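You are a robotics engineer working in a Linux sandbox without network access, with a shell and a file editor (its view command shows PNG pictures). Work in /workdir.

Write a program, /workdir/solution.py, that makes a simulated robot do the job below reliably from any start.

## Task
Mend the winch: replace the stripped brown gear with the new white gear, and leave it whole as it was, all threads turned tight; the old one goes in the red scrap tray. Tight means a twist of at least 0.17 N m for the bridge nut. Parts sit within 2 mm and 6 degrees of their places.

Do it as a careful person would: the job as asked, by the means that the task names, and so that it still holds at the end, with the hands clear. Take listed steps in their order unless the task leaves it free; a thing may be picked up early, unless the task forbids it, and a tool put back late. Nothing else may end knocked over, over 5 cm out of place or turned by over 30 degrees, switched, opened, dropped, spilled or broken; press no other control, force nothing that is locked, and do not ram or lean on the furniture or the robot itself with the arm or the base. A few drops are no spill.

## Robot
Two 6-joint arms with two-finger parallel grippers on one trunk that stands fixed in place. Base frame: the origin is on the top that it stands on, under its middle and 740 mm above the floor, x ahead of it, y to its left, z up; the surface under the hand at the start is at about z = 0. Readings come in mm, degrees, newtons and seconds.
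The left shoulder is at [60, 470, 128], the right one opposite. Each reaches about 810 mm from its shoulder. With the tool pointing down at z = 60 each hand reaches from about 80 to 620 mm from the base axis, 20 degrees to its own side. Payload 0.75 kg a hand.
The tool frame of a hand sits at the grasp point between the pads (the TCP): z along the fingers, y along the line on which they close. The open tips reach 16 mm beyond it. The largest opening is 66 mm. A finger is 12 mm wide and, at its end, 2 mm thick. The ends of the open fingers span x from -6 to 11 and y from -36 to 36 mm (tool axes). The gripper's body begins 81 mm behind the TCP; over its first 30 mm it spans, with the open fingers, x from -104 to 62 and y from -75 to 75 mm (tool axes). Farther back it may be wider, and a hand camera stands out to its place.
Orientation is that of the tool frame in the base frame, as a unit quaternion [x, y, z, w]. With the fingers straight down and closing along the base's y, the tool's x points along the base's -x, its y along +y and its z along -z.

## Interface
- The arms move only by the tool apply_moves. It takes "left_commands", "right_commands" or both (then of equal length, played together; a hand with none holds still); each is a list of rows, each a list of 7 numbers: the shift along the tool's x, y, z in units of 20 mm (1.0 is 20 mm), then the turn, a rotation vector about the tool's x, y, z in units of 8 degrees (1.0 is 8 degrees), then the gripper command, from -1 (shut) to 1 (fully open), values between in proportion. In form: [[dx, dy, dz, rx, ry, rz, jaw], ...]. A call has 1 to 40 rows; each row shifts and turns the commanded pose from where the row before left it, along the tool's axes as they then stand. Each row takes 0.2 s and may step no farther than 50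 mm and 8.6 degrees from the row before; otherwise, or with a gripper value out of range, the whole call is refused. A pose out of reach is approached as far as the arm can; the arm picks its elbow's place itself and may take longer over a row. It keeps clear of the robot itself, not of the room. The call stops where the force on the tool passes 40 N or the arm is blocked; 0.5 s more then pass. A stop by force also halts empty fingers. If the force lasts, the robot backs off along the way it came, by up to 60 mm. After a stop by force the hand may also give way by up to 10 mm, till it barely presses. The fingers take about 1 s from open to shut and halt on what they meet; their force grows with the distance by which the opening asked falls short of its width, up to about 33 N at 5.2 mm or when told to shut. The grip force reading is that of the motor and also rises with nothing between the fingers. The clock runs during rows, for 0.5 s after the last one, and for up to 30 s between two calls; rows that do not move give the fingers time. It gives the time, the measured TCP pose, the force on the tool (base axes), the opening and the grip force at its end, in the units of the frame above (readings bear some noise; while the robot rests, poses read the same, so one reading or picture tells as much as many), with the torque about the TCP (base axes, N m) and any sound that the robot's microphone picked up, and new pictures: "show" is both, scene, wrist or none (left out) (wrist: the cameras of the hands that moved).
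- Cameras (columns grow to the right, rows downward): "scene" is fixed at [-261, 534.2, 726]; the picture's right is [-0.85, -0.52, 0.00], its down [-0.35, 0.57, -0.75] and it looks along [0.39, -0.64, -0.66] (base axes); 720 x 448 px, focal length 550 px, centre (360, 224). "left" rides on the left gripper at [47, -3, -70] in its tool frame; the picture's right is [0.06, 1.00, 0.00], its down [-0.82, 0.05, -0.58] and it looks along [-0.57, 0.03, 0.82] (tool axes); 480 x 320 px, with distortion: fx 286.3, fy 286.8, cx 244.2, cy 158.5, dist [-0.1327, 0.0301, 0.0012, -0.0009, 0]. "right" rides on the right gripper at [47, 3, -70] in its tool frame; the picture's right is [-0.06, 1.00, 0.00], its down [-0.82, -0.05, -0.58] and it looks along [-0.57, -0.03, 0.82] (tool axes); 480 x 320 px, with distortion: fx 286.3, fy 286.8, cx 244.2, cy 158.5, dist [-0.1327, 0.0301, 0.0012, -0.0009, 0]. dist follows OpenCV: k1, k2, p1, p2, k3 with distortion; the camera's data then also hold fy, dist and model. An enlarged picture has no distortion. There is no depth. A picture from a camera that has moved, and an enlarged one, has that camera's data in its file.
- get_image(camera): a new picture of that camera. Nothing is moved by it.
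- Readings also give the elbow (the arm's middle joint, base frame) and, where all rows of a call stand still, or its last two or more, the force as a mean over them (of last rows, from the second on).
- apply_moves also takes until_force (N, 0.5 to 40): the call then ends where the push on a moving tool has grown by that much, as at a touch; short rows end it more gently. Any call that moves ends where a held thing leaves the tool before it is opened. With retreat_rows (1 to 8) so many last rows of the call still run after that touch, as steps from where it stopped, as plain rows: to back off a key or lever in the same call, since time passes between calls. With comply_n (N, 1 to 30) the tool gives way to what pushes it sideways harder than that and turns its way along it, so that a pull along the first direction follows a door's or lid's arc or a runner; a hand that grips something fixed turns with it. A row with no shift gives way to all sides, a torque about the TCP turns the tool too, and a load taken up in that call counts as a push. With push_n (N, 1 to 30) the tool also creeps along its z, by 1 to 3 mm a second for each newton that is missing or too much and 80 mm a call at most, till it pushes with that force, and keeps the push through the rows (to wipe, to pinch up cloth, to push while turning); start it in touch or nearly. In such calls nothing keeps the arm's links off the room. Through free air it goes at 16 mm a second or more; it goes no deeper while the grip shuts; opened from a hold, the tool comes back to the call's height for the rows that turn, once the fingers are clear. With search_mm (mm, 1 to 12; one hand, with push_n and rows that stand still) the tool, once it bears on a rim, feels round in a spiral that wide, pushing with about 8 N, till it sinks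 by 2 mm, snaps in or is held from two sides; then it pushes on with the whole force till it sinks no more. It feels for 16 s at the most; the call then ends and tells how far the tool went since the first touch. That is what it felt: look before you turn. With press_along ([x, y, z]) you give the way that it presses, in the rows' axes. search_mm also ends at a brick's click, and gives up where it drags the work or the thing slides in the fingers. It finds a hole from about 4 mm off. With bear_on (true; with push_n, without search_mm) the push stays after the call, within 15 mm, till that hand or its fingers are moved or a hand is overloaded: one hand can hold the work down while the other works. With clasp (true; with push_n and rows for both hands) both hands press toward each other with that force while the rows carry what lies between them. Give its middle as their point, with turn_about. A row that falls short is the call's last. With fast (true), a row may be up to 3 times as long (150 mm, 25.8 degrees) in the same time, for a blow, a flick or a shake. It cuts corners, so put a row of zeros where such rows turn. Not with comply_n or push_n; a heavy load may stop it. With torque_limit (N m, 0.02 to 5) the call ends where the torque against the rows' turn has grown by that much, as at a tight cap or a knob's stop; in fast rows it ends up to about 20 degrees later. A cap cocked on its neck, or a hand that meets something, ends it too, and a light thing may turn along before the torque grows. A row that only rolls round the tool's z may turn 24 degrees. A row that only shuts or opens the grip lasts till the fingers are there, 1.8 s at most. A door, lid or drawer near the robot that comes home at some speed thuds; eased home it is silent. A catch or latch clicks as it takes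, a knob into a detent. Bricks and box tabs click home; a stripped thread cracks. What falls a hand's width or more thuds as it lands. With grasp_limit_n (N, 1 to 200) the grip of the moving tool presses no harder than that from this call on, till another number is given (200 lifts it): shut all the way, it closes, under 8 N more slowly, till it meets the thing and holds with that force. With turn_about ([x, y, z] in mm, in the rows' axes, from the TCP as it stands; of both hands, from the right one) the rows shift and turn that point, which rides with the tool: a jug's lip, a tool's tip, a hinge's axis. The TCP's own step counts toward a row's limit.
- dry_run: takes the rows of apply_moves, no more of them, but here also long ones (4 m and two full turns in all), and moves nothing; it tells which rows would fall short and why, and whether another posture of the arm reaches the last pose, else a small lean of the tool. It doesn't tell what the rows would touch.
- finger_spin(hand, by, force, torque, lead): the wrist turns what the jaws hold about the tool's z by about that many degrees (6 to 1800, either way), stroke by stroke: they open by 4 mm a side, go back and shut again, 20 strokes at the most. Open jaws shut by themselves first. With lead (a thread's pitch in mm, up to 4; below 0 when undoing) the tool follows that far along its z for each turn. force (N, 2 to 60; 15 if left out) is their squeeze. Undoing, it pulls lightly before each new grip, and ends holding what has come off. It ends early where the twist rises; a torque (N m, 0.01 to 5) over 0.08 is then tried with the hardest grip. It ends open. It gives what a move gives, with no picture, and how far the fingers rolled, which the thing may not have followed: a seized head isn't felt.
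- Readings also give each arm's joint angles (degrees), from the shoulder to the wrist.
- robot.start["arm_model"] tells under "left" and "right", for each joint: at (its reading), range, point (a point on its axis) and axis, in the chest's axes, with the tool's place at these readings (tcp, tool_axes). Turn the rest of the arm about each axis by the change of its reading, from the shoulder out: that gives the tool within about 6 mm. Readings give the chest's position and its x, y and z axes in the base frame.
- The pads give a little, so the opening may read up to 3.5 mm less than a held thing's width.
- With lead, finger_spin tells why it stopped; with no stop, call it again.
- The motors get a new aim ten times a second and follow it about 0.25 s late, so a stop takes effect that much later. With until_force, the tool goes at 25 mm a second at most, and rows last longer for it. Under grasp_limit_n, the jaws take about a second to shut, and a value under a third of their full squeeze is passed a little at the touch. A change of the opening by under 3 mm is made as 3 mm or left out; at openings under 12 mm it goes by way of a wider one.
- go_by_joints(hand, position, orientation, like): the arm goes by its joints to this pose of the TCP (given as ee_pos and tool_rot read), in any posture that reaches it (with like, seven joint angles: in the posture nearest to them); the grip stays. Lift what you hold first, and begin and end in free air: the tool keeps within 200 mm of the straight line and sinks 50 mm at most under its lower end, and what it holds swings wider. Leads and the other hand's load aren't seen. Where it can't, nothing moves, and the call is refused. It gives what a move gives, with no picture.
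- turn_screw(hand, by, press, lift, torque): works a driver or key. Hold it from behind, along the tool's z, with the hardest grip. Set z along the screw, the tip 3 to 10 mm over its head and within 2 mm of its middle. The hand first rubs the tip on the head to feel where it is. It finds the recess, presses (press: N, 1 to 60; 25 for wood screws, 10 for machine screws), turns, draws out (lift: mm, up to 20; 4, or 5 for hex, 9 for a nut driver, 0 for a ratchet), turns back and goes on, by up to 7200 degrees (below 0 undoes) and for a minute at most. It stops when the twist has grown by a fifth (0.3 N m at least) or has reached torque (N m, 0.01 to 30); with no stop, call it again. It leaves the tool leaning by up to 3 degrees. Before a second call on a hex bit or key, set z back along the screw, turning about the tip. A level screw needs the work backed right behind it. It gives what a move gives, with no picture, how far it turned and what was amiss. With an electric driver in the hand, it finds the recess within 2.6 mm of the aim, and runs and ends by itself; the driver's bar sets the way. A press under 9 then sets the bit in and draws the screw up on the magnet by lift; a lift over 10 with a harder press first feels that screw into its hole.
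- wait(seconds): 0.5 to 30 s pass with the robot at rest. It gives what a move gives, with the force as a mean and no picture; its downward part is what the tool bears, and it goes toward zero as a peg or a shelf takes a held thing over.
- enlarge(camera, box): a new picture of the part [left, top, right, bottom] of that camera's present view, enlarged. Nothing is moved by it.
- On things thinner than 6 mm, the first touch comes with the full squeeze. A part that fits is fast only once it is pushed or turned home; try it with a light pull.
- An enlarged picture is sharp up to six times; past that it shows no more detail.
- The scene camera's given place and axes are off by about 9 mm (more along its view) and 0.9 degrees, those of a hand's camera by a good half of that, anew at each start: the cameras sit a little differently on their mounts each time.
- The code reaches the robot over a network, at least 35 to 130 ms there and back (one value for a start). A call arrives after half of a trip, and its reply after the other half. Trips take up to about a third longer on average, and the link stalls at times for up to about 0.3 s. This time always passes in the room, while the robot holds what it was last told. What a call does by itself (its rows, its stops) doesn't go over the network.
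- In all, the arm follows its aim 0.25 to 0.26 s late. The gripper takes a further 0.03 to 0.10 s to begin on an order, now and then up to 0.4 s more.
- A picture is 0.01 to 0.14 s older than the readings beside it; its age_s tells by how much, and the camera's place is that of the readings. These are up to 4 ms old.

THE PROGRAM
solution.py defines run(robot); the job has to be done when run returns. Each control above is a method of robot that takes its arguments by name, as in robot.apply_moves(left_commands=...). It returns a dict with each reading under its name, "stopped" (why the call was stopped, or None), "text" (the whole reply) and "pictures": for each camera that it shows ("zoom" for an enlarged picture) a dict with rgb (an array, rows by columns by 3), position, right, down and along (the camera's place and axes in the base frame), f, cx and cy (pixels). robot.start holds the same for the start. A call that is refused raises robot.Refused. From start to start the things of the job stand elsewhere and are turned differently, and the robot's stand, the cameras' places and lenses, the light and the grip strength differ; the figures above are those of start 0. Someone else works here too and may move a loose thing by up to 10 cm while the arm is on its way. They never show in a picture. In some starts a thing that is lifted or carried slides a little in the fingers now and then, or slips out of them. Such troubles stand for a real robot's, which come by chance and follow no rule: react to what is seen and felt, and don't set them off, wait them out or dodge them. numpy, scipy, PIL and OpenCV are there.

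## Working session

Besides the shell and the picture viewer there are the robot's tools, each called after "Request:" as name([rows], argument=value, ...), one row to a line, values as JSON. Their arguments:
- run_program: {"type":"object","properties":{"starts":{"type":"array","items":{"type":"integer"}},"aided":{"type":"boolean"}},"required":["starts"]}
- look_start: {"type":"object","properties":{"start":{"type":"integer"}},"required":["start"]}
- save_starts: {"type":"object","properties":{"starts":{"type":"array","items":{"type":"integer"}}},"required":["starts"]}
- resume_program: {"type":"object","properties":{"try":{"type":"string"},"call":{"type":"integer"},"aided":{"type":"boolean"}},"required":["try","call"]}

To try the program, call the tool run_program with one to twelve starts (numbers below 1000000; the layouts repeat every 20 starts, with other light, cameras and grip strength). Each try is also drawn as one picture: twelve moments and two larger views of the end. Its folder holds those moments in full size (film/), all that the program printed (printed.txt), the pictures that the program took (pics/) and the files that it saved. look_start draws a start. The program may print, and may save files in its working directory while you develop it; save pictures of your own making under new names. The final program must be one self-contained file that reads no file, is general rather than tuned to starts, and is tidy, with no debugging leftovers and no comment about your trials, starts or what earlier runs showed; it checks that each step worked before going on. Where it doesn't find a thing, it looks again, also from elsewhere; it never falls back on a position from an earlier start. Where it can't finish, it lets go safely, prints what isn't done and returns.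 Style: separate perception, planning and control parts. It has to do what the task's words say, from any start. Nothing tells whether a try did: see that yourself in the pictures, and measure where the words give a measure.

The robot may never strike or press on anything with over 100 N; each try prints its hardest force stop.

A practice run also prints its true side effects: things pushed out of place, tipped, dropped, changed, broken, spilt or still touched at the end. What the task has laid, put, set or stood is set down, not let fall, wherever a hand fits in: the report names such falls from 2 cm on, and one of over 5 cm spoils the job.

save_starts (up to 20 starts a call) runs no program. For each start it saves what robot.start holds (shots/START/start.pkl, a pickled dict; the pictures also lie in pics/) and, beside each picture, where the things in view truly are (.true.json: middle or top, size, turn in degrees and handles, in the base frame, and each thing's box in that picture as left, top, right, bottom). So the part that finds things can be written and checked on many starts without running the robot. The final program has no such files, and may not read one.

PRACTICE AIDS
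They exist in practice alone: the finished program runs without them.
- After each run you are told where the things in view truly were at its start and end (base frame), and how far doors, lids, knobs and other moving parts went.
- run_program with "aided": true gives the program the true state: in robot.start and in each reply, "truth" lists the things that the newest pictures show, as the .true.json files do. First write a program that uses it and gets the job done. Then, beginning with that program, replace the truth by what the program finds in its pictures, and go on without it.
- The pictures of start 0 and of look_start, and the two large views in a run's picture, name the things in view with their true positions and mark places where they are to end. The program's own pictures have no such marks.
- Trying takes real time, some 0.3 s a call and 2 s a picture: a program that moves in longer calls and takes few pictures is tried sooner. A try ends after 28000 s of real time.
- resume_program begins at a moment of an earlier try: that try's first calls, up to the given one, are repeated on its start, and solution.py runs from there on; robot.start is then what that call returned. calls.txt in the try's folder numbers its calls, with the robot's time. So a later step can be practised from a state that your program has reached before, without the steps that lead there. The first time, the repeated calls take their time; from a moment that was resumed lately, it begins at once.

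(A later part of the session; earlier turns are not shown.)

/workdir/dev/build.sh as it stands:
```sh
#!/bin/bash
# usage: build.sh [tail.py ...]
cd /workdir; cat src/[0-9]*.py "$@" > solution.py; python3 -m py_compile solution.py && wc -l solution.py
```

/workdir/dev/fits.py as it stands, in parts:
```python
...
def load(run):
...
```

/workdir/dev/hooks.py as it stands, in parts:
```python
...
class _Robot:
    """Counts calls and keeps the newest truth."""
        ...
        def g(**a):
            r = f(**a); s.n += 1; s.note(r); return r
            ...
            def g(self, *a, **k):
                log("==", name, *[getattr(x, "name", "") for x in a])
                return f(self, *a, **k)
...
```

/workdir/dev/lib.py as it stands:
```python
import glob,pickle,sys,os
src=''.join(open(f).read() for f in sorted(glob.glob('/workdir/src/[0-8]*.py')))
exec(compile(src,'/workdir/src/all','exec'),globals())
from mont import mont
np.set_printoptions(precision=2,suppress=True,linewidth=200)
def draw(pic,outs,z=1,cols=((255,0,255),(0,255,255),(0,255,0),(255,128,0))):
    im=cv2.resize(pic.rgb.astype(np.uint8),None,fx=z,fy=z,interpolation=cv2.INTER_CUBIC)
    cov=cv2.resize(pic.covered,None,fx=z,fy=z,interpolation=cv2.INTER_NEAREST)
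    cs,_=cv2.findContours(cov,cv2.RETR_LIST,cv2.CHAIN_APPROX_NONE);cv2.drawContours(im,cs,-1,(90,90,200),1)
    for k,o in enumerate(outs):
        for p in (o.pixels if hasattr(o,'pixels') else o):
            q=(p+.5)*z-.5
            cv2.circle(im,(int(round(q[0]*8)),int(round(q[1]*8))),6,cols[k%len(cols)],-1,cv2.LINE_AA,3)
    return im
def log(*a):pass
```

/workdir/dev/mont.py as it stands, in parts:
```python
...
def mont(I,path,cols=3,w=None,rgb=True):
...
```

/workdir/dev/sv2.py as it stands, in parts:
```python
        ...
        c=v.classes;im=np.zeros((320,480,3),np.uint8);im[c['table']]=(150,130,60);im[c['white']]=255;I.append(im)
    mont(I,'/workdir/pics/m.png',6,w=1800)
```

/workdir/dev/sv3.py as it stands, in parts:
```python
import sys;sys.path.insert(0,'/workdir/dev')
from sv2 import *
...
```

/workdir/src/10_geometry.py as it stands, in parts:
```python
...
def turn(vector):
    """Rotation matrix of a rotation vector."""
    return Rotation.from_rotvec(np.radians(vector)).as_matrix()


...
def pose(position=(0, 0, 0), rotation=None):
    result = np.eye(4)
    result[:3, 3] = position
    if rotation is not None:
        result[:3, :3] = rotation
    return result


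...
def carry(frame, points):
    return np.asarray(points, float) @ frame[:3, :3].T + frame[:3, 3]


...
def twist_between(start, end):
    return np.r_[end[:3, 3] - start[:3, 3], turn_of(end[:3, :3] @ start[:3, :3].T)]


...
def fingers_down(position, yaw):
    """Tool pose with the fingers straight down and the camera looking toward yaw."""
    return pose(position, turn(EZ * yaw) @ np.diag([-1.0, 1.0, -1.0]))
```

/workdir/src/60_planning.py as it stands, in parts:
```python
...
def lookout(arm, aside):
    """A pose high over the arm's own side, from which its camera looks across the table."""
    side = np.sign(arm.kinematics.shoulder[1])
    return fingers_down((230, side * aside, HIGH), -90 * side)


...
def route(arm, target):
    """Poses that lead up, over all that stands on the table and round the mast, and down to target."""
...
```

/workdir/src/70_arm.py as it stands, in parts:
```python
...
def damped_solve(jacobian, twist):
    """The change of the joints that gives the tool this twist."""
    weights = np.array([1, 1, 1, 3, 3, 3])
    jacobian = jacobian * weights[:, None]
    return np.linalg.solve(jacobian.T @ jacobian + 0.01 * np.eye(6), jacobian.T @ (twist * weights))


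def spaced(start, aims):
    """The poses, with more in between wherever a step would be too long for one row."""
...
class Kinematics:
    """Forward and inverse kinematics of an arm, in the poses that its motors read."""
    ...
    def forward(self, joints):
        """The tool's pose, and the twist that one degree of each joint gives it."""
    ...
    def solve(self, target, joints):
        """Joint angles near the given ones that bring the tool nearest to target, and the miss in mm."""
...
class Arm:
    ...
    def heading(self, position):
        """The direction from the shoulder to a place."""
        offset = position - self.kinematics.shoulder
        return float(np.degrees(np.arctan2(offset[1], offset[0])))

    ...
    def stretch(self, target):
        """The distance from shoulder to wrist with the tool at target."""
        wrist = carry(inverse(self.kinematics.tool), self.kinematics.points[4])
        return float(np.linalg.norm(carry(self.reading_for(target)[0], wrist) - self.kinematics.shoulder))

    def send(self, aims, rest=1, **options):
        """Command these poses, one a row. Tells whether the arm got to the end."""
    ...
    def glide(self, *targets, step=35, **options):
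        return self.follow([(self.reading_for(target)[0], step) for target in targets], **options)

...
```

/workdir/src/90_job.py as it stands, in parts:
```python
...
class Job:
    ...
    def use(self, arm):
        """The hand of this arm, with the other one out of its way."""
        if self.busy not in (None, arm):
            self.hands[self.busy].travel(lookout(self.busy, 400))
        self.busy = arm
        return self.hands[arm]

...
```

```bash
cd /workdir; head -60 runs/021_start20/log.txt | cut -c1-220; grep -n "find_winch\|listcomp" runs/017_start20/log.txt | head -14
```

```text
      TRUTH white gear [148.0, -236.0, 20.0] 168.0 0
      TRUTH green gear [135.0, -50.0, 56.0] -90.0 0
      TRUTH red gear [135.0, -90.0, 72.0] -90.0 0
      TRUTH bearing bridge [135.0, -50.0, 76.0] -90.0 0
      TRUTH winch drum [135.0, -90.0, 92.0] -90.0 0
      TRUTH bridge nut0 [135.0, 36.0, 87.0] -90.0 0
      TRUTH bridge nut1 [135.0, -136.0, 87.0] -90.0 0
      TRUTH stripped brown gear [135.0, -10.0, 51.0] -90.0 0
      TRUTH leaflet [425.0, -14.0, 133.0] -87.0 0
      TRUTH red scrap tray [186.0, 271.0, 14.0] -67.0 0
    fit#1 calibrate n=103 sup=0.95 [-1.6 -5.6  7.2 -0.2 -0.2  0.6] sd [0.13 0.08 0.21 0.22 0.26 0.23]
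    fit#2 calibrate n=100 sup=1.00 [ 4.6 -0.3 -9.8  0.2 -0.2 -0.1] sd [0.1  0.08 0.16 0.21 0.24 0.22]
  [6] l tool [228.7 403.7 318.5] tilt [-1.3 -0.3] yaw -89.7 lag [-0.2  3.2 -0.8 -1.  -0.1  0.4] F [ 1.  -1.6  0.2] M [ 0.04 -0.07  0.11] w 66.0 0.1 
  [12] r tool [ 229.9 -400.6  320.8] tilt [ 0.7 -0.2] yaw 89.8 lag [ 0.3 -0.5  0.7  0.6 -0.1 -0.4] F [1.6 1.6 2.7] M [-0.05 -0.1  -0.14] w 66.0 0.1 
  [12] l tool [231.1 402.9 319.5] tilt [-0.3  0.6] yaw -89.3 lag [-1.9  4.7 -2.2 -1.2  0.1 -0. ] F [-2.8  3.7 -7.4] M [-0.11 -0.14 -0.13] w 66.0 0.0 
  [14] l tool [226.7 258.  320.3] tilt [ 0.2 -0.5] yaw -89.7 lag [-2.9  5.2 -0.8 -0.5  0.3  0.1] F [-2.7  5.  -5.8] M [ 0.06  0.16 -0.15] w 66.0 0.1 
  [16] l tool [227.5 118.8 319.7] tilt [ 0.4 -0.6] yaw -90.0 lag [ 0.5  4.9  1.  -0.3 -0.4  0.1] F [-3.8 10.3 -9.3] M [-0.11 -0.11 -0.07] w 66.0 0.1 
  [18] l tool [229.5 402.  318.3] tilt [-0.6 -0. ] yaw -89.8 lag [-0.5  1.  -2.7 -1.  -0.2  0.1] F [ 5.1 -2.6  5.2] M [ 0.01 -0.16  0.1 ] w 66.0 0.0 
  [19] r tool [ 230.3 -400.2  318.3] tilt [-0.1  0.4] yaw 90.0 lag [-0.9 -1.3 -0.4  0.6 -0.2  0.1] F [-1.1 -1.8 -1.9] M [ 0.14 -0.06  0.19] w 66.0 0.1 
  [21] r tool [ 228.7 -259.3  318.3] tilt [-0.3  0. ] yaw 90.0 lag [-2.  -3.2 -1.7 -0.1  0.3  0. ] F [-3.8 -5.8 -6.6] M [-0.02  0.13  0.17] w 66.0 0.0 
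  [23] r tool [ 229.7 -119.9  318.4] tilt [-0.5 -0.2] yaw 90.2 lag [ 0.8 -2.9 -1.7 -0.3 -0.2  0.1] F [ -4.5 -11.6  -8.8] M [0.14 0.02 0.19] w 66.0 0.0 
  [25] r tool [ 228.2 -401.9  322.8] tilt [ 0.7 -0.4] yaw 89.7 lag [-0.5  0.1  1.1  0.6 -0.3 -0.1] F [3.5 3.2 4.4] M [-0.03 -0.09 -0.14] w 66.0 0.0 
    fit#3 find_winch n=769 sup=0.86 [ -2.7 -18.3  -0.7  -0.8  -2.2  -2.2] sd [0.53 2.   1.16 0.2  0.24 0.13]
    fit#3 find_winch n=816 sup=0.50 [ 6.2 13.1 -8.7 -4.6 -2.3 -3.9] sd [0.47 2.06 1.27 0.21 0.25 0.13]
    fit#4 find_winch n=767 sup=0.87 [-3.9 -8.3  3.4 -2.3 -1.4 -2.1] sd [0.41 1.16 0.86 0.19 0.2  0.11]
    fit#4 find_winch n=760 sup=0.46 [ 2.4  9.3  4.3 -2.  -1.5 -2.8] sd [0.55 1.68 1.34 0.21 0.25 0.13]
    fit#5 find_winch n=40 sup=0.40 [-3.8  1.6  1.7 -0.1 -0.2 -6.6] sd [4.94 1.68 4.23 2.29 2.42 1.93]
    fit#5 find_winch n=102 sup=0.25 [-4.5  6.8 -2.5  2.7  1.9 -4.8] sd [4.93 1.28 4.06 1.74 0.99 1.94]
    fit#6 find_winch n=732 sup=0.45 [-0.3 -1.  -5.5  0.4  5.9 -4.8] sd [0.82 1.77 1.37 0.27 0.44 0.19]
    fit#6 find_winch n=766 sup=0.44 [ 8.2 -3.8 -6.8  0.5 -1.5  4.9] sd [0.73 1.69 1.26 0.28 0.29 0.17]
    fit#7 find_winch n=522 sup=0.90 [-2.9  0.5  5.1  0.7  4.   0.7] sd [0.35 0.64 0.66 0.18 0.2  0.1 ]
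    fit#7 find_winch n=552 sup=0.53 [23.6  1.   5.9  0.6 -1.2  1.2] sd [0.74 0.89 0.86 0.33 0.5  0.17]
    fit#8 find_winch n=454 sup=0.30 [-7.8 -8.2  1.9  0.9  6.6 -4.3] sd [2.43 5.24 3.01 0.83 1.   0.55]
    fit#8 find_winch n=556 sup=0.33 [-2.1 -6.1 -2.7 -1.8 -1.2 -1. ] sd [2.42 4.79 2.53 0.4  0.76 0.28]
tray [(0.98, array([197., 265.])), (0.92, array([191., 256.])), (0.8, array([101., 301.])), (0.68, array([122., 253.])), (0.75, array([122., 265.]))]
CHECKPOINT survey call 10 real 58s
== take_off drum
== take_hold drum 
  [39] r tool [ 227.3 -402.4  322.4] tilt [ 0.8 -0. ] yaw 89.7 lag [-1.4 -0.4  0.7  0.6  0.1 -0.1] F [-0.9  2.6  0.5] M [-0.03 -0.1  -0.17] w 60.0 0.0 
  [43] r tool [144.1 -99.7 149.3] tilt [-0.6 -0.4] yaw 91.9 lag [-0.7 -2.2 -0.5 -0.5 -0.2  0.3] F [-1.9 -8.8 -2.4] M [ 0.03 -0.08  0.16] w 60.0 0.1 
    fit#9 sight_winch n=575 sup=0.93 [-12.6   4.1  -2.4  -1.6   3.7   2.6] sd [0.1  0.09 0.19 0.08 0.06 0.04]
  [44] r tool [ 151.3 -101.8  124.5] tilt [-0.2 -0.5] yaw 91.2 lag [-0.9  1.7  3.7  0.6 -0.4  0. ] F [-0.7  2.3  3.6] M [-0.08  0.12 -0.18] w 60.0 0.0 
    fit#10 sight_winch n=564 sup=0.91 [ 0.   0.6  0.8  0.5  0.  -0.1] sd [0.06 0.06 0.13 0.06 0.05 0.04]
   lineup [-2.7  0.4  3.2] [0.5 0.5 0.1]
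  [46] r tool [ 150.4 -101.2  126.1] tilt [-0.4 -0.2] yaw 91.3 lag [ 0.1  2.6  3.4  0.3 -0.5 -0. ] F [-1.3  0.7  2.7] M [ 0.09  0.04 -0.18] w 60.0 0.1 
    fit#11 sight_winch n=559 sup=0.93 [-0.   0.2  0.   0.1  0.  -0. ] sd [0.06 0.06 0.14 0.06 0.05 0.04]
   lineup [-1.8 -0.7  0.9] [0.4 0.2 0. ]
  [48] r tool [ 148.8 -102.7  127.6] tilt [0.  0.2] yaw 91.2 lag [-0.2  1.8  4.3  0.4 -0.3 -0.1] F [-1.   0.7  4.4] M [-0.14  0.1  -0.14] w 60.0 0.0 
    fit#12 sight_winch n=566 sup=0.92 [-0.1  0.2  0.2  0.2 -0.1 -0.1] sd [0.07 0.07 0.14 0.06 0.05 0.04]
   lineup [-0.1  0.7 -0.5] [ 0.  -0.2  0.1]
  [50] r tool [ 149.8 -102.3  105.5] tilt [-0.1  0.2] yaw 91.2 lag [ 4.3  1.4  3.8  0.2 -0.2 -0.7] F [1.1 1.1 4.2] M [-0.1   0.09 -0.15] w 60.0 0.1 
   miss [-1.1  0.2  0.2  0.1 -0.2  0.2]
      TRUTH red gear [135.0, -90.0, 72.0] -90.0 1
      TRUTH winch drum [136.0, -90.0, 92.0] -90.0 1
  [52] r tool [ 149.9 -102.4  104.7] tilt [-0.2 -0.1] yaw 91.3 lag [ 4.4  1.3  3.   0.2 -0.4 -0.5] F [0.5 1.2 5.4] M [-0.17 -0.11 -0.06] w 35.5 32.8 
== lift drum
      TRUTH red gear [135.0, -90.0, 72.0] -90.0 0
      TRUTH winch drum [136.0, -91.0, 113.0] -90.0 1
  [54] r tool [ 149.3 -102.9  125.2] tilt [-0.8 -0. ] yaw 91.6 lag [ 1.2 -1.9 -9.2 -1.5 -0.1  0.5] F [ 0.3 -0.1 -6.1] M [0.12 0.02 0.12] w 35.5 32.8 
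    fit#13 <genexpr> n=107 sup=0.80 [-0.2  0.1  0.2 -0.1 -0.2 -0. ] sd [0.08 0.07 0.15 0.24 0.19 0.5 ]
23:    fit#3 find_winch n=768 sup=0.86 [ -1.9 -11.3   2.2  -0.6  -2.3  -2.1] sd [0.52 1.93 1.12 0.2  0.23 0.13]
24:    fit#3 find_winch n=759 sup=0.51 [ 1.9 -5.2 -0.1 -4.   2.5 -3. ] sd [0.69 2.85 1.76 0.22 0.28 0.16]
25:    fit#4 find_winch n=767 sup=0.87 [ -3.6 -10.    3.6  -2.2  -1.5  -2.2] sd [0.41 1.2  0.89 0.19 0.2  0.11]
26:    fit#4 find_winch n=765 sup=0.45 [ 3.7 19.9 -1.4  0.6  0.1 -1.6] sd [0.53 1.66 1.28 0.21 0.25 0.13]
27:    fit#5 find_winch n=760 sup=0.92 [-2.5 -4.8  1.2 -2.5 -1.1  2.8] sd [0.28 0.57 0.57 0.18 0.17 0.1 ]
28:    fit#5 find_winch n=772 sup=0.42 [ 1.4 10.9 -2.7 -1.1 -1.8  2.5] sd [0.41 1.11 1.18 0.24 0.21 0.13]
29:    fit#6 find_winch n=757 sup=0.89 [-4.3 23.  17.2  1.8  3.   6.3] sd [0.57 1.4  0.92 0.15 0.2  0.1 ]
30:    fit#6 find_winch n=761 sup=0.34 [ 0.1 -1.1 10.8  2.3 -2.4  0.3] sd [0.76 1.98 1.4  0.31 0.29 0.2 ]
31:    fit#7 find_winch n=508 sup=0.89 [-2.6  2.7  4.5  0.4  4.   0.8] sd [0.35 0.65 0.67 0.19 0.2  0.1 ]
32:    fit#7 find_winch n=549 sup=0.54 [23.7 -1.1  5.3  0.8 -1.5  1.2] sd [0.71 0.88 0.87 0.33 0.48 0.16]
33:    fit#8 find_winch n=452 sup=0.33 [-7.2 -8.7  1.9  1.5  7.6 -4.4] sd [2.26 5.09 2.96 0.78 0.85 0.5 ]
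34:    fit#8 find_winch n=468 sup=0.37 [-1.6  9.8  5.   0.7 11.4 -1.5] sd [2.   4.7  2.68 0.42 0.73 0.38]
```

```bash
cd /workdir; ls runs/021_start24; head -c 600 runs/021_start24/calls.txt; for s in 24 25 27; do echo "--- $s"; grep -v "fit#\|TRUTH" runs/021_start$s/log.txt | tail -14 | cut -c1-190; done
```

```text
calls.txt
cp_g_drum.pkl
cp_g_far_nut.pkl
cp_setback147.pkl
cp_survey.pkl
film
film.png
fits.pkl
log.txt
pics
printed.txt
solution.py
views.pkl
1 6.4 s apply_moves
2 11.3 s apply_moves
3 12.4 s apply_moves
4 14.2 s apply_moves
5 15.9 s apply_moves
6 18.6 s apply_moves
7 19.6 s apply_moves
8 21.3 s apply_moves
9 23.0 s apply_moves
10 25.6 s apply_moves
11 39.5 s apply_moves
12 43.2 s apply_moves
13 45.1 s apply_moves
14 46.9 s apply_moves
15 49.2 s apply_moves
16 50.6 s apply_moves
17 52.7 s apply_moves
18 56.3 s apply_moves
19 58.6 s apply_moves
20 61.4 s apply_moves
21 62.7 s apply_moves
22 64.5 s apply_moves
23 66.0 s apply_moves
24 74.0 s apply_moves
25 75.8 s apply_moves
26 77.8 s apply_moves
27 79.3 s apply_moves
28 82.4 s apply_--- 24
  [307] r tool [288.4 -13.3 106. ] tilt [-0.7  1.2] yaw -176.5 lag [ -4.3   2.3 -11.6  -0.6   0.4   0.5] F [ -6.4  -9.5 -15.9] M [ 0.54 -0.28 -0.09] w 23.3 33.4 
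  [308] r tool [288.3 -13.2 105.9] tilt [-0.7  1.2] yaw -176.5 lag [-4.4  2.4  2.3 -0.6  0.4  0.5] F [ 4.  11.1  8. ] M [-0.27  0.16 -0.07] w 23.3 32.8 
  [310] r tool [291.4 -14.4 105.7] tilt [-0.7  0.9] yaw -176.5 lag [-1.3  1.2  2.1 -0.6  0.1  0.5] F [-1.3 -0.7  1.5] M [ 0.12  0.09 -0.13] w 48.4 0.1 
  [313] r tool [290.8 -15.4 103.8] tilt [-0.9  0.1] yaw -56.4 lag [-1.1 -0.5  0.3 -0.9  0.   0.9] F [-1.  -2.9 -0.5] M [-0.09  0.01  0.07] w 48.4 0.1 
   miss [0.1 2.1 3.7]
  [315] r tool [290.6 -13.4 104. ] tilt [-0.3 -0.1] yaw -57.0 lag [-1.2  1.3  0.3 -0.4 -0.   0.2] F [0.4 2.3 0.7] M [ 0.14 -0.02 -0.12] w 48.4 0.1 
   miss [0.3 0.1 3.5]
  [317] r tool [291.8 -13.4 110.4] tilt [ 0.2 -0. ] yaw -56.8 lag [-0.2  1.3  4.  -0.2  0.   0.2] F [-0.6 -0.7  2.4] M [ 0.14  0.03 -0.06] w 48.4 0.1 
   miss [-0.9  0.1 -2.9]
  [318] r tool [290.3 -12.6 110.1] tilt [-0.1 -0.2] yaw -56.5 lag [-1.   2.   6.  -0.3 -0.2  0.5] F [1.1 3.2 3.9] M [-0.06  0.13 -0.1 ] w 48.4 0.0 
   miss [ 0.6 -0.7 -2.7]
  [320] r tool [290.8 -12.6 106.7] tilt [0.2 0.2] yaw -56.8 lag [-0.9  2.6  4.5 -0.1 -0.   0.4] F [0.7 1.2 3.2] M [ 0.02  0.08 -0.1 ] w 48.4 0.1 
SETBACK the hand does not get back to the near nut
CHECKPOINT setback147 call 147 real 259s
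--- 25
CHECKPOINT g far nut call 91 real 170s
== take_off near nut
  [199] r tool [ 230.7 -400.1  318.8] tilt [-0.3  0.3] yaw 89.9 lag [-0.8  0.6 -1.5 -0.2  0.8 -0. ] F [-1.7  0.7 -5.3] M [-0.04 -0.1  -0.1 ] w 45.3 0.2 
== unscrew near nut
== take_hold near nut 
  [201] l tool [228.3 406.3 319.9] tilt [ 0.8 -2.2] yaw -90.4 lag [-0.4  2.  -1.3 -0.9 -0.1 -0. ] F [-1.1  0.2 -0.7] M [ 0.02 -0.12  0.03] w 46.9 0.1 
  [205] l tool [330.2  32.1 135.9] tilt [ 1.5 -0.1] yaw -177.7 lag [ 3.3  2.   0.1  0.2 -0.   0.6] F [-7.  11.2 -1.8] M [0.14 0.06 0.16] w 46.9 0.0 
  [207] l tool [335.8  33.6 113.6] tilt [ 0.4 -0.5] yaw -177.9 lag [-0.8 -2.6 -3.1 -0.  -0.1 -0.2] F [  6.  -10.6   2. ] M [0.07 0.14 0.18] w 46.9 0.1 
   lineup [-0.3  2.   5.2] [-0.5  0.4  0.6]
  [209] l tool [336.6  35.9 120.4] tilt [-0.2  0. ] yaw -177.5 lag [-0.3 -2.  -0.3 -0.4  0.1 -0.1] F [ 4.  -7.1  2.8] M [0.06 0.1  0.16] w 46.9 0.0 
   lineup [-0.4  0.2 -1.5] [0.2 0.  0.1]
  [211] l tool [338.   34.9 107.2] tilt [-0.3 -0.3] yaw -177.5 lag [ 4.7 -0.9  4.3 -0.6 -0.2  0.2] F [ 1.  -1.2  3.8] M [ 0.05  0.13 -0.12] w 46.9 0.1 
SETBACK the fingers meet something at the near nut
CHECKPOINT setback97 call 97 real 178s
--- 27
  [408] r tool [159.7 -51.9  56.7] tilt [-0.8  0.2] yaw 76.3 lag [-1.2 -3.4 -9.  -1.4  0.2 -0. ] F [-1.1  1.3 -5.9] M [ 0.11 -0.11 -0.06] w 33.9 0.0 
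CHECKPOINT g green gear call 190 real 319s
== scrap brown gear
  [412] r tool [ 226.5 -401.   321.2] tilt [1.3 0.3] yaw 90.4 lag [-2.  -0.8 -3.   0.6  1.   0.2] F [-1.3  1.7 -6. ] M [-0.01 -0.16 -0.13] w 33.9 0.1 
== take_hold brown gear 
  [414] l tool [227.8 400.5 319.3] tilt [-0.6  0.8] yaw -90.3 lag [-2.9  1.1 -0.7 -0.1  0.6  0.2] F [-0.3 -0.5 -1.7] M [-0.02 -0.11  0.04] w 35.4 0.0 
  [418] l tool [287.2 -11.7 110.4] tilt [1.  0.4] yaw -89.5 lag [ 1.7  1.2 -0.1  0.5  0.2  0.3] F [ 0.7 -1.3  3.1] M [ 0.13 -0.02 -0.05] w 35.4 0.2 
  [420] l tool [286.8  -9.5  85.7] tilt [0.6 0.4] yaw -89.7 lag [-3.9 -0.2 -6.8  0.8  0.6  0.3] F [-0.4 -2.5  0.5] M [0.03 0.1  0.12] w 35.4 0.0 
   lineup [ 1.4 -0.9  9.5] [-0.5 -0.3  0.2]
  [422] l tool [287.9 -10.6  94. ] tilt [-0.1  0.1] yaw -89.7 lag [-3.6 -1.  -5.5  0.5  0.6  0.1] F [ 1.8 -7.9  2.1] M [0.09 0.1  0.1 ] w 35.4 0.0 
   lineup [0.1 0.6 0.7] [ 0.1 -0.1  0.1]
  [424] l tool [288.5 -10.7  77.6] tilt [-0.4 -0.3] yaw -89.6 lag [-0.2 -0.   0.6  0.2  0.3 -0. ] F [ 1.1 -0.6  4.1] M [ 0.13  0.15 -0.14] w 35.4 0.1 
SETBACK the fingers meet something at the brown gear
CHECKPOINT setback196 call 196 real 327s
```

```bash
cd /workdir; cat dev/mont.py; python3 - <<'E'
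import sys,glob,json;sys.path.insert(0,'/workdir/dev')
from mont import *
I=[]
for n in range(20):
    im=cv2.imread(f'/workdir/shots/{n}/pics/000_scene.png');im=cv2.resize(im,(360,224),interpolation=cv2.INTER_AREA);cv2.putText(im,str(n),(4,16),0,.55,(255,0,255),2);I.append(im)
    t=json.load(open(glob.glob(f'/workdir/shots/{n}/pics/000_scene*.true.json')[0]))
    t=t if isinstance(t,list) else t.get('things',t)
    print(n,{x['name'].split()[0]+x['name'][-4:]:(x['centre'][:2],x.get('yaw')) for x in t if x['name'] in('white gear','bearing bridge','leaflet','red scrap tray')})
mont(I,'/workdir/pics/m.png',5,w=1800,rgb=False)
E
```

```text
import cv2,numpy as np
def mont(I,path,cols=3,w=None,rgb=True):
    H=max(i.shape[0] for i in I);W=max(i.shape[1] for i in I)
    J=[]
    for i in I:
        k=np.zeros((H,W,3),np.uint8);k[:i.shape[0],:i.shape[1]]=i;J.append(k)
    while len(J)%cols:J.append(J[0]*0)
    m=np.vstack([np.hstack(J[k:k+cols]) for k in range(0,len(J),cols)])
    if w and m.shape[1]!=w: m=cv2.resize(m,None,fx=w/m.shape[1],fy=w/m.shape[1],interpolation=cv2.INTER_AREA)
    cv2.imwrite(path,m[:,:,::-1] if rgb else m)
0 {'whitegear': ([149.0, -236.0], 168.0), 'bearingidge': ([135.0, -50.0], -90.0), 'leafletflet': ([425.0, -14.0], -87.0), 'redtray': ([186.0, 271.0], -67.0)}
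1 {'whitegear': ([150.0, -312.0], -54.0), 'bearingidge': ([185.0, -100.0], -90.0), 'leafletflet': ([453.0, -182.0], -80.0), 'redtray': ([360.0, 175.0], -55.0)}
2 {'whitegear': ([277.0, -171.0], 58.0), 'bearingidge': ([185.0, 0.0], -90.0), 'leafletflet': ([482.0, -38.0], -85.0), 'redtray': ([175.0, 242.0], -110.0)}
3 {'whitegear': ([265.0, -263.0], 177.0), 'bearingidge': ([235.0, -50.0], -90.0), 'leafletflet': ([461.0, -85.0], -83.0), 'redtray': ([293.0, 222.0], -90.0)}
4 {'whitegear': ([348.0, -349.0], 82.0), 'bearingidge': ([285.0, -100.0], -90.0), 'leafletflet': ([584.0, -159.0], -83.0), 'redtray': ([299.0, 144.0], -87.0)}
5 {'whitegear': ([441.0, -161.0], -76.0), 'bearingidge': ([335.0, -50.0], -90.0), 'redtray': ([396.0, 258.0], -88.0), 'leafletflet': ([625.0, -43.0], -94.0)}
6 {'whitegear': ([1.0, -214.0], 123.0), 'bearingidge': ([135.0, -100.0], -90.0), 'leafletflet': ([401.0, -49.0], -91.0)}
7 {'whitegear': ([395.0, -193.0], -81.0), 'bearingidge': ([285.0, -50.0], -90.0), 'leafletflet': ([579.0, 38.0], -95.0), 'redtray': ([365.0, 261.0], -90.0)}
8 {'whitegear': ([351.0, -141.0], 80.0), 'bearingidge': ([235.0, -100.0], -90.0), 'leafletflet': ([510.0, -191.0], -88.0)}
9 {'whitegear': ([302.0, 43.0], 116.0), 'bearingidge': ([185.0, -50.0], -90.0), 'leafletflet': ([470.0, -25.0], -92.0), 'redtray': ([96.0, 150.0], 48.0)}
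10 {'whitegear': ([141.0, -173.0], 2.0), 'bearingidge': ([285.0, -100.0], -90.0), 'redtray': ([357.0, 138.0], -77.0), 'leafletflet': ([594.0, -33.0], -86.0)}
11 {'whitegear': ([203.0, -284.0], -102.0), 'bearingidge': ([235.0, -100.0], -90.0), 'leafletflet': ([533.0, -46.0], -85.0), 'redtray': ([196.0, 200.0], -117.0)}
12 {'whitegear': ([265.0, -256.0], 117.0), 'bearingidge': ([185.0, -100.0], -90.0), 'leafletflet': ([486.0, -111.0], -89.0), 'redtray': ([208.0, 156.0], -66.0)}
13 {'whitegear': ([452.0, -165.0], -132.0), 'bearingidge': ([335.0, -50.0], -90.0), 'redtray': ([366.0, 213.0], -54.0), 'leafletflet': ([652.0, -124.0], -91.0)}
14 {'whitegear': ([271.0, -280.0], -133.0), 'bearingidge': ([285.0, -50.0], -90.0), 'redtray': ([348.0, 245.0], -61.0), 'leafletflet': ([575.0, -54.0], -95.0)}
15 {'whitegear': ([182.0, -267.0], -52.0), 'bearingidge': ([135.0, -50.0], -90.0), 'leafletflet': ([446.0, 28.0], -92.0), 'redtray': ([158.0, 204.0], -89.0)}
16 {'whitegear': ([110.0, -223.0], 72.0), 'bearingidge': ([135.0, -50.0], -90.0), 'leafletflet': ([436.0, -109.0], -94.0), 'redtray': ([169.0, 261.0], -92.0)}
17 {'whitegear': ([266.0, -226.0], -58.0), 'bearingidge': ([235.0, -50.0], -90.0), 'leafletflet': ([541.0, -100.0], -95.0), 'redtray': ([218.0, 261.0], -76.0)}
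18 {'whitegear': ([350.0, -294.0], -92.0), 'bearingidge': ([235.0, -50.0], -90.0), 'leafletflet': ([519.0, -33.0], -85.0), 'redtray': ([246.0, 280.0], -111.0)}
19 {'whitegear': ([371.0, -199.0], 101.0), 'bearingidge': ([235.0, 0.0], -90.0), 'leafletflet': ([554.0, 16.0], -89.0), 'redtray': ([227.0, 298.0], -99.0)}
```

View /workdir/pics/m.png

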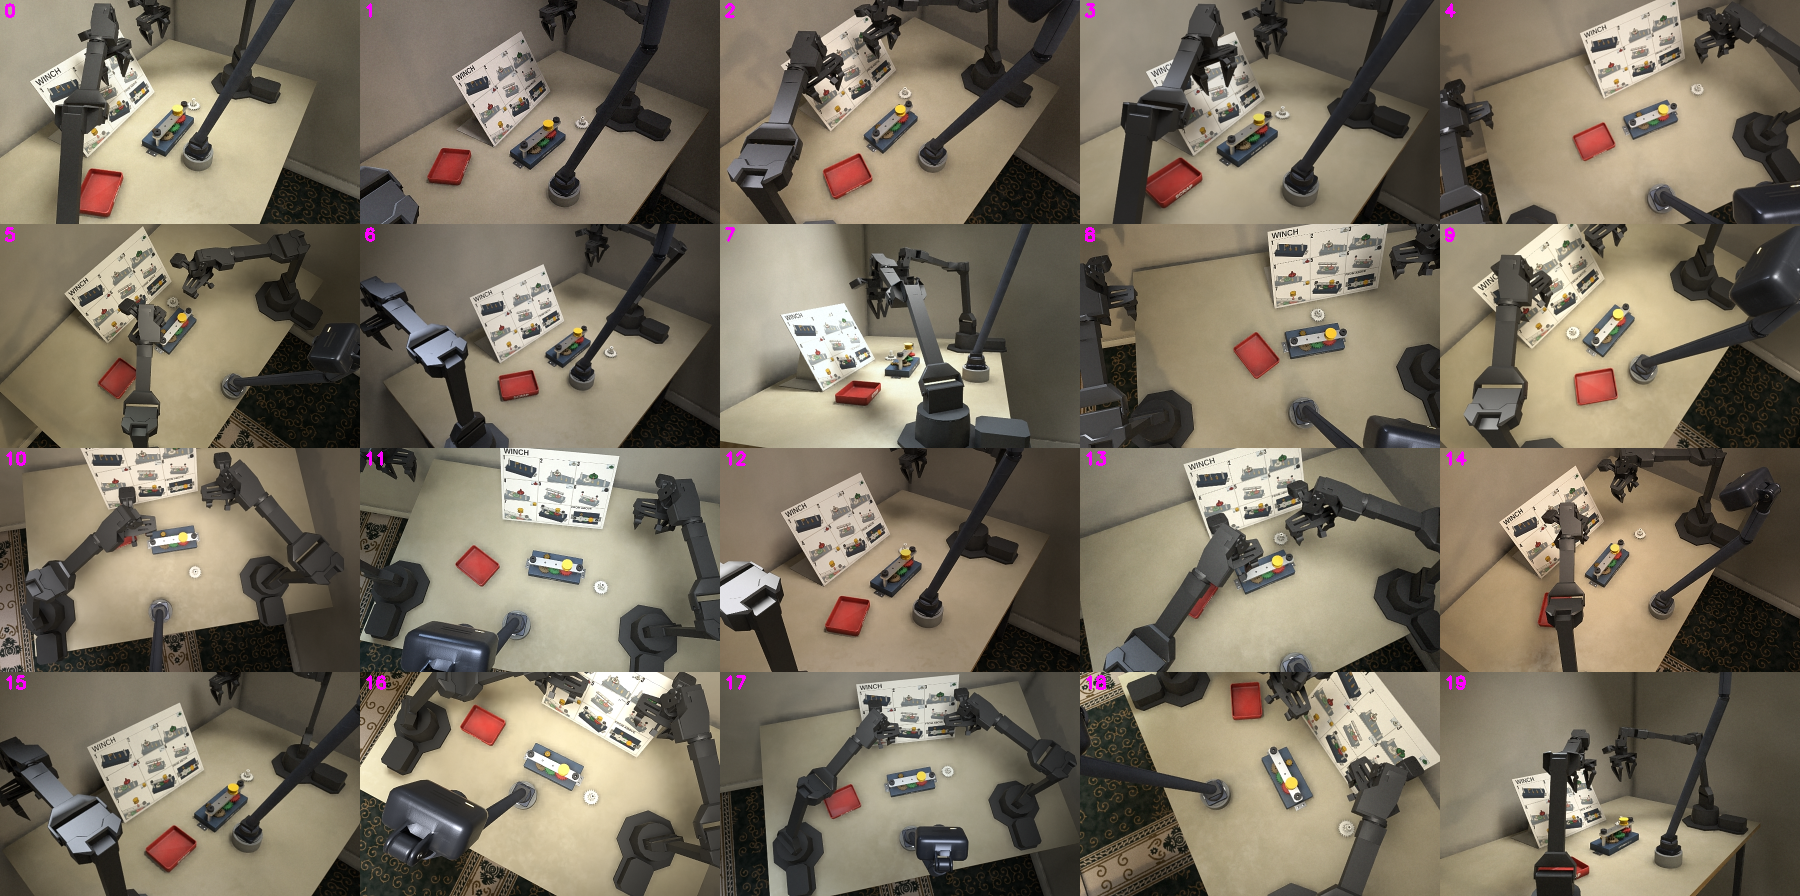

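```bash
cd /workdir; cat > dev/t_cal.py <<'E'
def run(robot):
    robot=_Robot(robot);job=Job(robot);D=[];rng=np.random.default_rng(1)
    for arm in job.arms: arm.glide(fingers_down(lookout(arm, 400)[:3, 3], 0), lookout(arm, 400))
    for arm in job.arms:
        s=np.sign(arm.kinematics.shoulder[1]);K=arm.kinematics
        for x,y in [(200,300),(120,260),(300,330),(250,200),(400,250),(330,100),(230,0),(160,60),(300,0),(340,20),(380,60),(420,120),(250,-40)]:
            p=np.array([x,s*y,165 if y<150 else 130.])
            T=fingers_down(p,arm.heading(p)+rng.uniform(-120,120))
            arm.glide(*route(arm,T))
            q0=K.solve(T,arm.joints)[0]
            for sg in ([1,1,1,1,1,1],[-1,-1,-1,-1,-1,-1],[1,-1,1,-1,1,-1],[-1,1,-1,1,-1,1]):
                sg=np.array(sg)
                A=[K.forward(q0-sg*a)[0] for a in (3,3,2.5,2,1.5,1,.5,0)]
                ok=arm.send(spaced(arm.aim,A))
                D.append(dict(side=arm.side,q0=q0,sg=sg,q=arm.joints,lag=damped_solve(arm.jacobian,twist_between(arm.aim,arm.reading)),ok=ok,stretch=arm.stretch(T),F=arm.force))
        arm.glide(*route(arm,lookout(arm,400)))
    pickle.dump((D,robot.start['arm_model'],robot.start['chest position']),open('cal.pkl','wb'))
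E
dev/build.sh dev/hooks.py dev/t_cal.py
```

```text
1547 solution.py
```

Request:
run_program(starts=[45,53,65,73,85], aided=true)

```text
start 45: the program ran to its end; ended at 394 s after 134 calls; force stops 0; side effects: none; picture: runs/023_start45/film.png
truly, at the start (base frame, mm): white gear middle [441.0, -161.0, 20.0], turned -76.0 degrees; green gear middle [335.0, -50.0, 56.0], turned -90.0 degrees; red gear middle [335.0, -90.0, 72.0], turned -90.0 degrees; bearing bridge middle [335.0, -50.0, 76.0], turned -90.0 degrees; winch drum middle [335.0, -90.0, 92.0], turned -90.0 degrees; bridge nut middle [335.0, 36.0, 87.0], turned -90.0 degrees; bridge nut middle [335.0, -136.0, 87.0], turned -90.0 degrees; stripped brown gear middle [335.0, -10.0, 51.0], turned -90.0 degrees; scrap tray top [396.0, 258.0, 4.0], turned -88.0 degrees; red scrap tray middle [396.0, 258.0, 14.0], turned -88.0 degrees; leaflet middle [625.0, -43.0, 133.0], turned -94.0 degrees
truly, at the end (base frame, mm): white gear middle [441.0, -161.0, 20.0], turned -76.0 degrees; green gear middle [335.0, -50.0, 56.0], turned -90.0 degrees; red gear middle [335.0, -90.0, 72.0], turned -90.0 degrees; bearing bridge middle [335.0, -50.0, 76.0], turned -90.0 degrees; winch drum middle [335.0, -90.0, 92.0], turned -90.0 degrees; bridge nut middle [335.0, 36.0, 87.0], turned -90.0 degrees; bridge nut middle [335.0, -136.0, 87.0], turned -90.0 degrees; stripped brown gear middle [335.0, -10.0, 51.0], turned -90.0 degrees; scrap tray top [396.0, 258.0, 4.0], turned -88.0 degrees; red scrap tray middle [396.0, 258.0, 14.0], turned -88.0 degrees

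start 53: the program ran to its end; ended at 391 s after 134 calls; force stops 0; side effects: none; picture: runs/023_start53/film.png
truly, at the start (base frame, mm): white gear middle [452.0, -165.0, 20.0], turned -132.0 degrees; green gear middle [335.0, -50.0, 56.0], turned -90.0 degrees; red gear middle [335.0, -90.0, 72.0], turned -90.0 degrees; bearing bridge middle [335.0, -50.0, 76.0], turned -90.0 degrees; winch drum middle [335.0, -90.0, 92.0], turned -90.0 degrees; bridge nut middle [335.0, 36.0, 87.0], turned -90.0 degrees; bridge nut middle [335.0, -136.0, 87.0], turned -90.0 degrees; stripped brown gear middle [335.0, -10.0, 51.0], turned -90.0 degrees; scrap tray top [366.0, 213.0, 4.0], turned -54.0 degrees; red scrap tray middle [366.0, 213.0, 14.0], turned -54.0 degrees; leaflet middle [652.0, -124.0, 133.0], turned -91.0 degrees
truly, at the end (base frame, mm): white gear middle [452.0, -165.0, 20.0], turned -132.0 degrees; green gear middle [335.0, -50.0, 56.0], turned -90.0 degrees; red gear middle [335.0, -90.0, 72.0], turned -90.0 degrees; bearing bridge middle [335.0, -50.0, 76.0], turned -90.0 degrees; winch drum middle [335.0, -90.0, 92.0], turned -90.0 degrees; bridge nut middle [335.0, 36.0, 87.0], turned -90.0 degrees; bridge nut middle [335.0, -136.0, 87.0], turned -90.0 degrees; stripped brown gear middle [335.0, -10.0, 51.0], turned -90.0 degrees; scrap tray top [366.0, 213.0, 4.0], turned -54.0 degrees; red scrap tray middle [366.0, 213.0, 14.0], turned -54.0 degrees

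start 65: the program ran to its end; ended at 395 s after 134 calls; force stops 0; side effects: none; picture: runs/023_start65/film.png
truly, at the start (base frame, mm): white gear middle [441.0, -161.0, 20.0], turned -76.0 degrees; green gear middle [335.0, -50.0, 56.0], turned -90.0 degrees; red gear middle [335.0, -90.0, 72.0], turned -90.0 degrees; bearing bridge middle [335.0, -50.0, 76.0], turned -90.0 degrees; winch drum middle [335.0, -90.0, 92.0], turned -90.0 degrees; bridge nut middle [335.0, 36.0, 87.0], turned -90.0 degrees; bridge nut middle [335.0, -136.0, 87.0], turned -90.0 degrees; stripped brown gear middle [335.0, -10.0, 51.0], turned -90.0 degrees; scrap tray top [396.0, 258.0, 4.0], turned -88.0 degrees; red scrap tray middle [396.0, 258.0, 14.0], turned -88.0 degrees; leaflet middle [625.0, -43.0, 133.0], turned -94.0 degrees
truly, at the end (base frame, mm): white gear middle [441.0, -161.0, 20.0], turned -76.0 degrees; green gear middle [335.0, -50.0, 56.0], turned -90.0 degrees; red gear middle [335.0, -90.0, 72.0], turned -90.0 degrees; bearing bridge middle [335.0, -50.0, 76.0], turned -90.0 degrees; winch drum middle [335.0, -90.0, 92.0], turned -90.0 degrees; bridge nut middle [335.0, 36.0, 87.0], turned -90.0 degrees; bridge nut middle [335.0, -136.0, 87.0], turned -90.0 degrees; stripped brown gear middle [335.0, -10.0, 51.0], turned -90.0 degrees; scrap tray top [396.0, 258.0, 4.0], turned -88.0 degrees; red scrap tray middle [396.0, 258.0, 14.0], turned -88.0 degrees

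start 73: the program ran to its end; ended at 397 s after 134 calls; force stops 0; side effects: none; picture: runs/023_start73/film.png
truly, at the start (base frame, mm): white gear middle [452.0, -165.0, 20.0], turned -132.0 degrees; green gear middle [335.0, -50.0, 56.0], turned -90.0 degrees; red gear middle [335.0, -90.0, 72.0], turned -90.0 degrees; bearing bridge middle [335.0, -50.0, 76.0], turned -90.0 degrees; winch drum middle [335.0, -90.0, 92.0], turned -90.0 degrees; bridge nut middle [335.0, 36.0, 87.0], turned -90.0 degrees; bridge nut middle [335.0, -136.0, 87.0], turned -90.0 degrees; stripped brown gear middle [335.0, -10.0, 51.0], turned -90.0 degrees; scrap tray top [366.0, 213.0, 4.0], turned -54.0 degrees; red scrap tray middle [366.0, 213.0, 14.0], turned -54.0 degrees; leaflet middle [652.0, -124.0, 133.0], turned -91.0 degrees
truly, at the end (base frame, mm): white gear middle [452.0, -165.0, 20.0], turned -132.0 degrees; green gear middle [335.0, -50.0, 56.0], turned -90.0 degrees; red gear middle [335.0, -90.0, 72.0], turned -90.0 degrees; bearing bridge middle [335.0, -50.0, 76.0], turned -90.0 degrees; winch drum middle [335.0, -90.0, 92.0], turned -90.0 degrees; bridge nut middle [335.0, 36.0, 87.0], turned -90.0 degrees; bridge nut middle [335.0, -136.0, 87.0], turned -90.0 degrees; stripped brown gear middle [335.0, -10.0, 51.0], turned -90.0 degrees; scrap tray top [366.0, 213.0, 4.0], turned -54.0 degrees; red scrap tray middle [366.0, 213.0, 14.0], turned -54.0 degrees

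start 85: the program ran to its end; ended at 396 s after 134 calls; force stops 0; side effects: none; picture: runs/023_start85/film.png
truly, at the start (base frame, mm): white gear middle [441.0, -161.0, 20.0], turned -76.0 degrees; green gear middle [335.0, -50.0, 56.0], turned -90.0 degrees; red gear middle [335.0, -90.0, 72.0], turned -90.0 degrees; bearing bridge middle [335.0, -50.0, 76.0], turned -90.0 degrees; winch drum middle [335.0, -90.0, 92.0], turned -90.0 degrees; bridge nut middle [335.0, 36.0, 87.0], turned -90.0 degrees; bridge nut middle [335.0, -136.0, 87.0], turned -90.0 degrees; stripped brown gear middle [335.0, -10.0, 51.0], turned -90.0 degrees; scrap tray top [396.0, 258.0, 4.0], turned -88.0 degrees; red scrap tray middle [396.0, 258.0, 14.0], turned -88.0 degrees; leaflet middle [625.0, -43.0, 133.0], turned -94.0 degrees
truly, at the end (base frame, mm): white gear middle [441.0, -161.0, 20.0], turned -76.0 degrees; green gear middle [335.0, -50.0, 56.0], turned -90.0 degrees; red gear middle [335.0, -90.0, 72.0], turned -90.0 degrees; bearing bridge middle [335.0, -50.0, 76.0], turned -90.0 degrees; winch drum middle [335.0, -90.0, 92.0], turned -90.0 degrees; bridge nut middle [335.0, 36.0, 87.0], turned -90.0 degrees; bridge nut middle [335.0, -136.0, 87.0], turned -90.0 degrees; stripped brown gear middle [335.0, -10.0, 51.0], turned -90.0 degrees; scrap tray top [396.0, 258.0, 4.0], turned -88.0 degrees; red scrap tray middle [396.0, 258.0, 14.0], turned -88.0 degrees
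```

```bash
cd /workdir; cat > dev/cal1.py <<'E'
import sys;sys.path.insert(0,'/workdir/dev')
from lib import *
import matplotlib;matplotlib.use('Agg');import matplotlib.pyplot as plt
def loads(K,q):
    chain,P,A=np.eye(4),[],[]
    for point,axis,R in zip(K.points,K.axes,turn(K.axes*(q-K.rest)[:,None])):
        P.append(carry(chain,point));A.append(chain[:3,:3]@axis);chain=chain@pose(point-R@point,R)
    tool=chain@K.tool;J=np.radians(np.cross(A,tool[:3,3]-np.array(P)))
    return J[:,2]
fig,ax=plt.subplots(2,6,figsize=(20,8))
for c,f in enumerate(sorted(glob.glob('/workdir/runs/023*/cal.pkl'))):
    D,M,ch=pickle.load(open(f,'rb'))
    for side,mk in(('left','o'),('right','x')):
        K=Kinematics(M[side],np.array(ch));E=[d for d in D if d['side']==side]
        for k in range(0,len(E),2):
            a,b=E[k],E[k+1]
            if not(a['ok'] and b['ok']):continue
            band=-(a['lag']-b['lag'])/2*a['sg'];sag=(a['lag']+b['lag'])/2;g=loads(K,a['q0'])
            for j in range(6):
                x=g[j] if j in(1,2) else a['stretch']
                ax[0,j].plot(x,band[j],mk,color=f'C{c}',ms=4);ax[1,j].plot(x,sag[j],mk,color=f'C{c}',ms=4)
for a in ax.flat:a.grid()
plt.tight_layout();plt.savefig('/workdir/pics/m.png',dpi=80)
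E
python3 dev/cal1.py
```

```text
Traceback (most recent call last):
  File "/workdir/dev/cal1.py", line 3, in <module>
    import matplotlib;matplotlib.use('Agg');import matplotlib.pyplot as plt
    ^^^^^^^^^^^^^^^^^
ModuleNotFoundError: No module named 'matplotlib'
```

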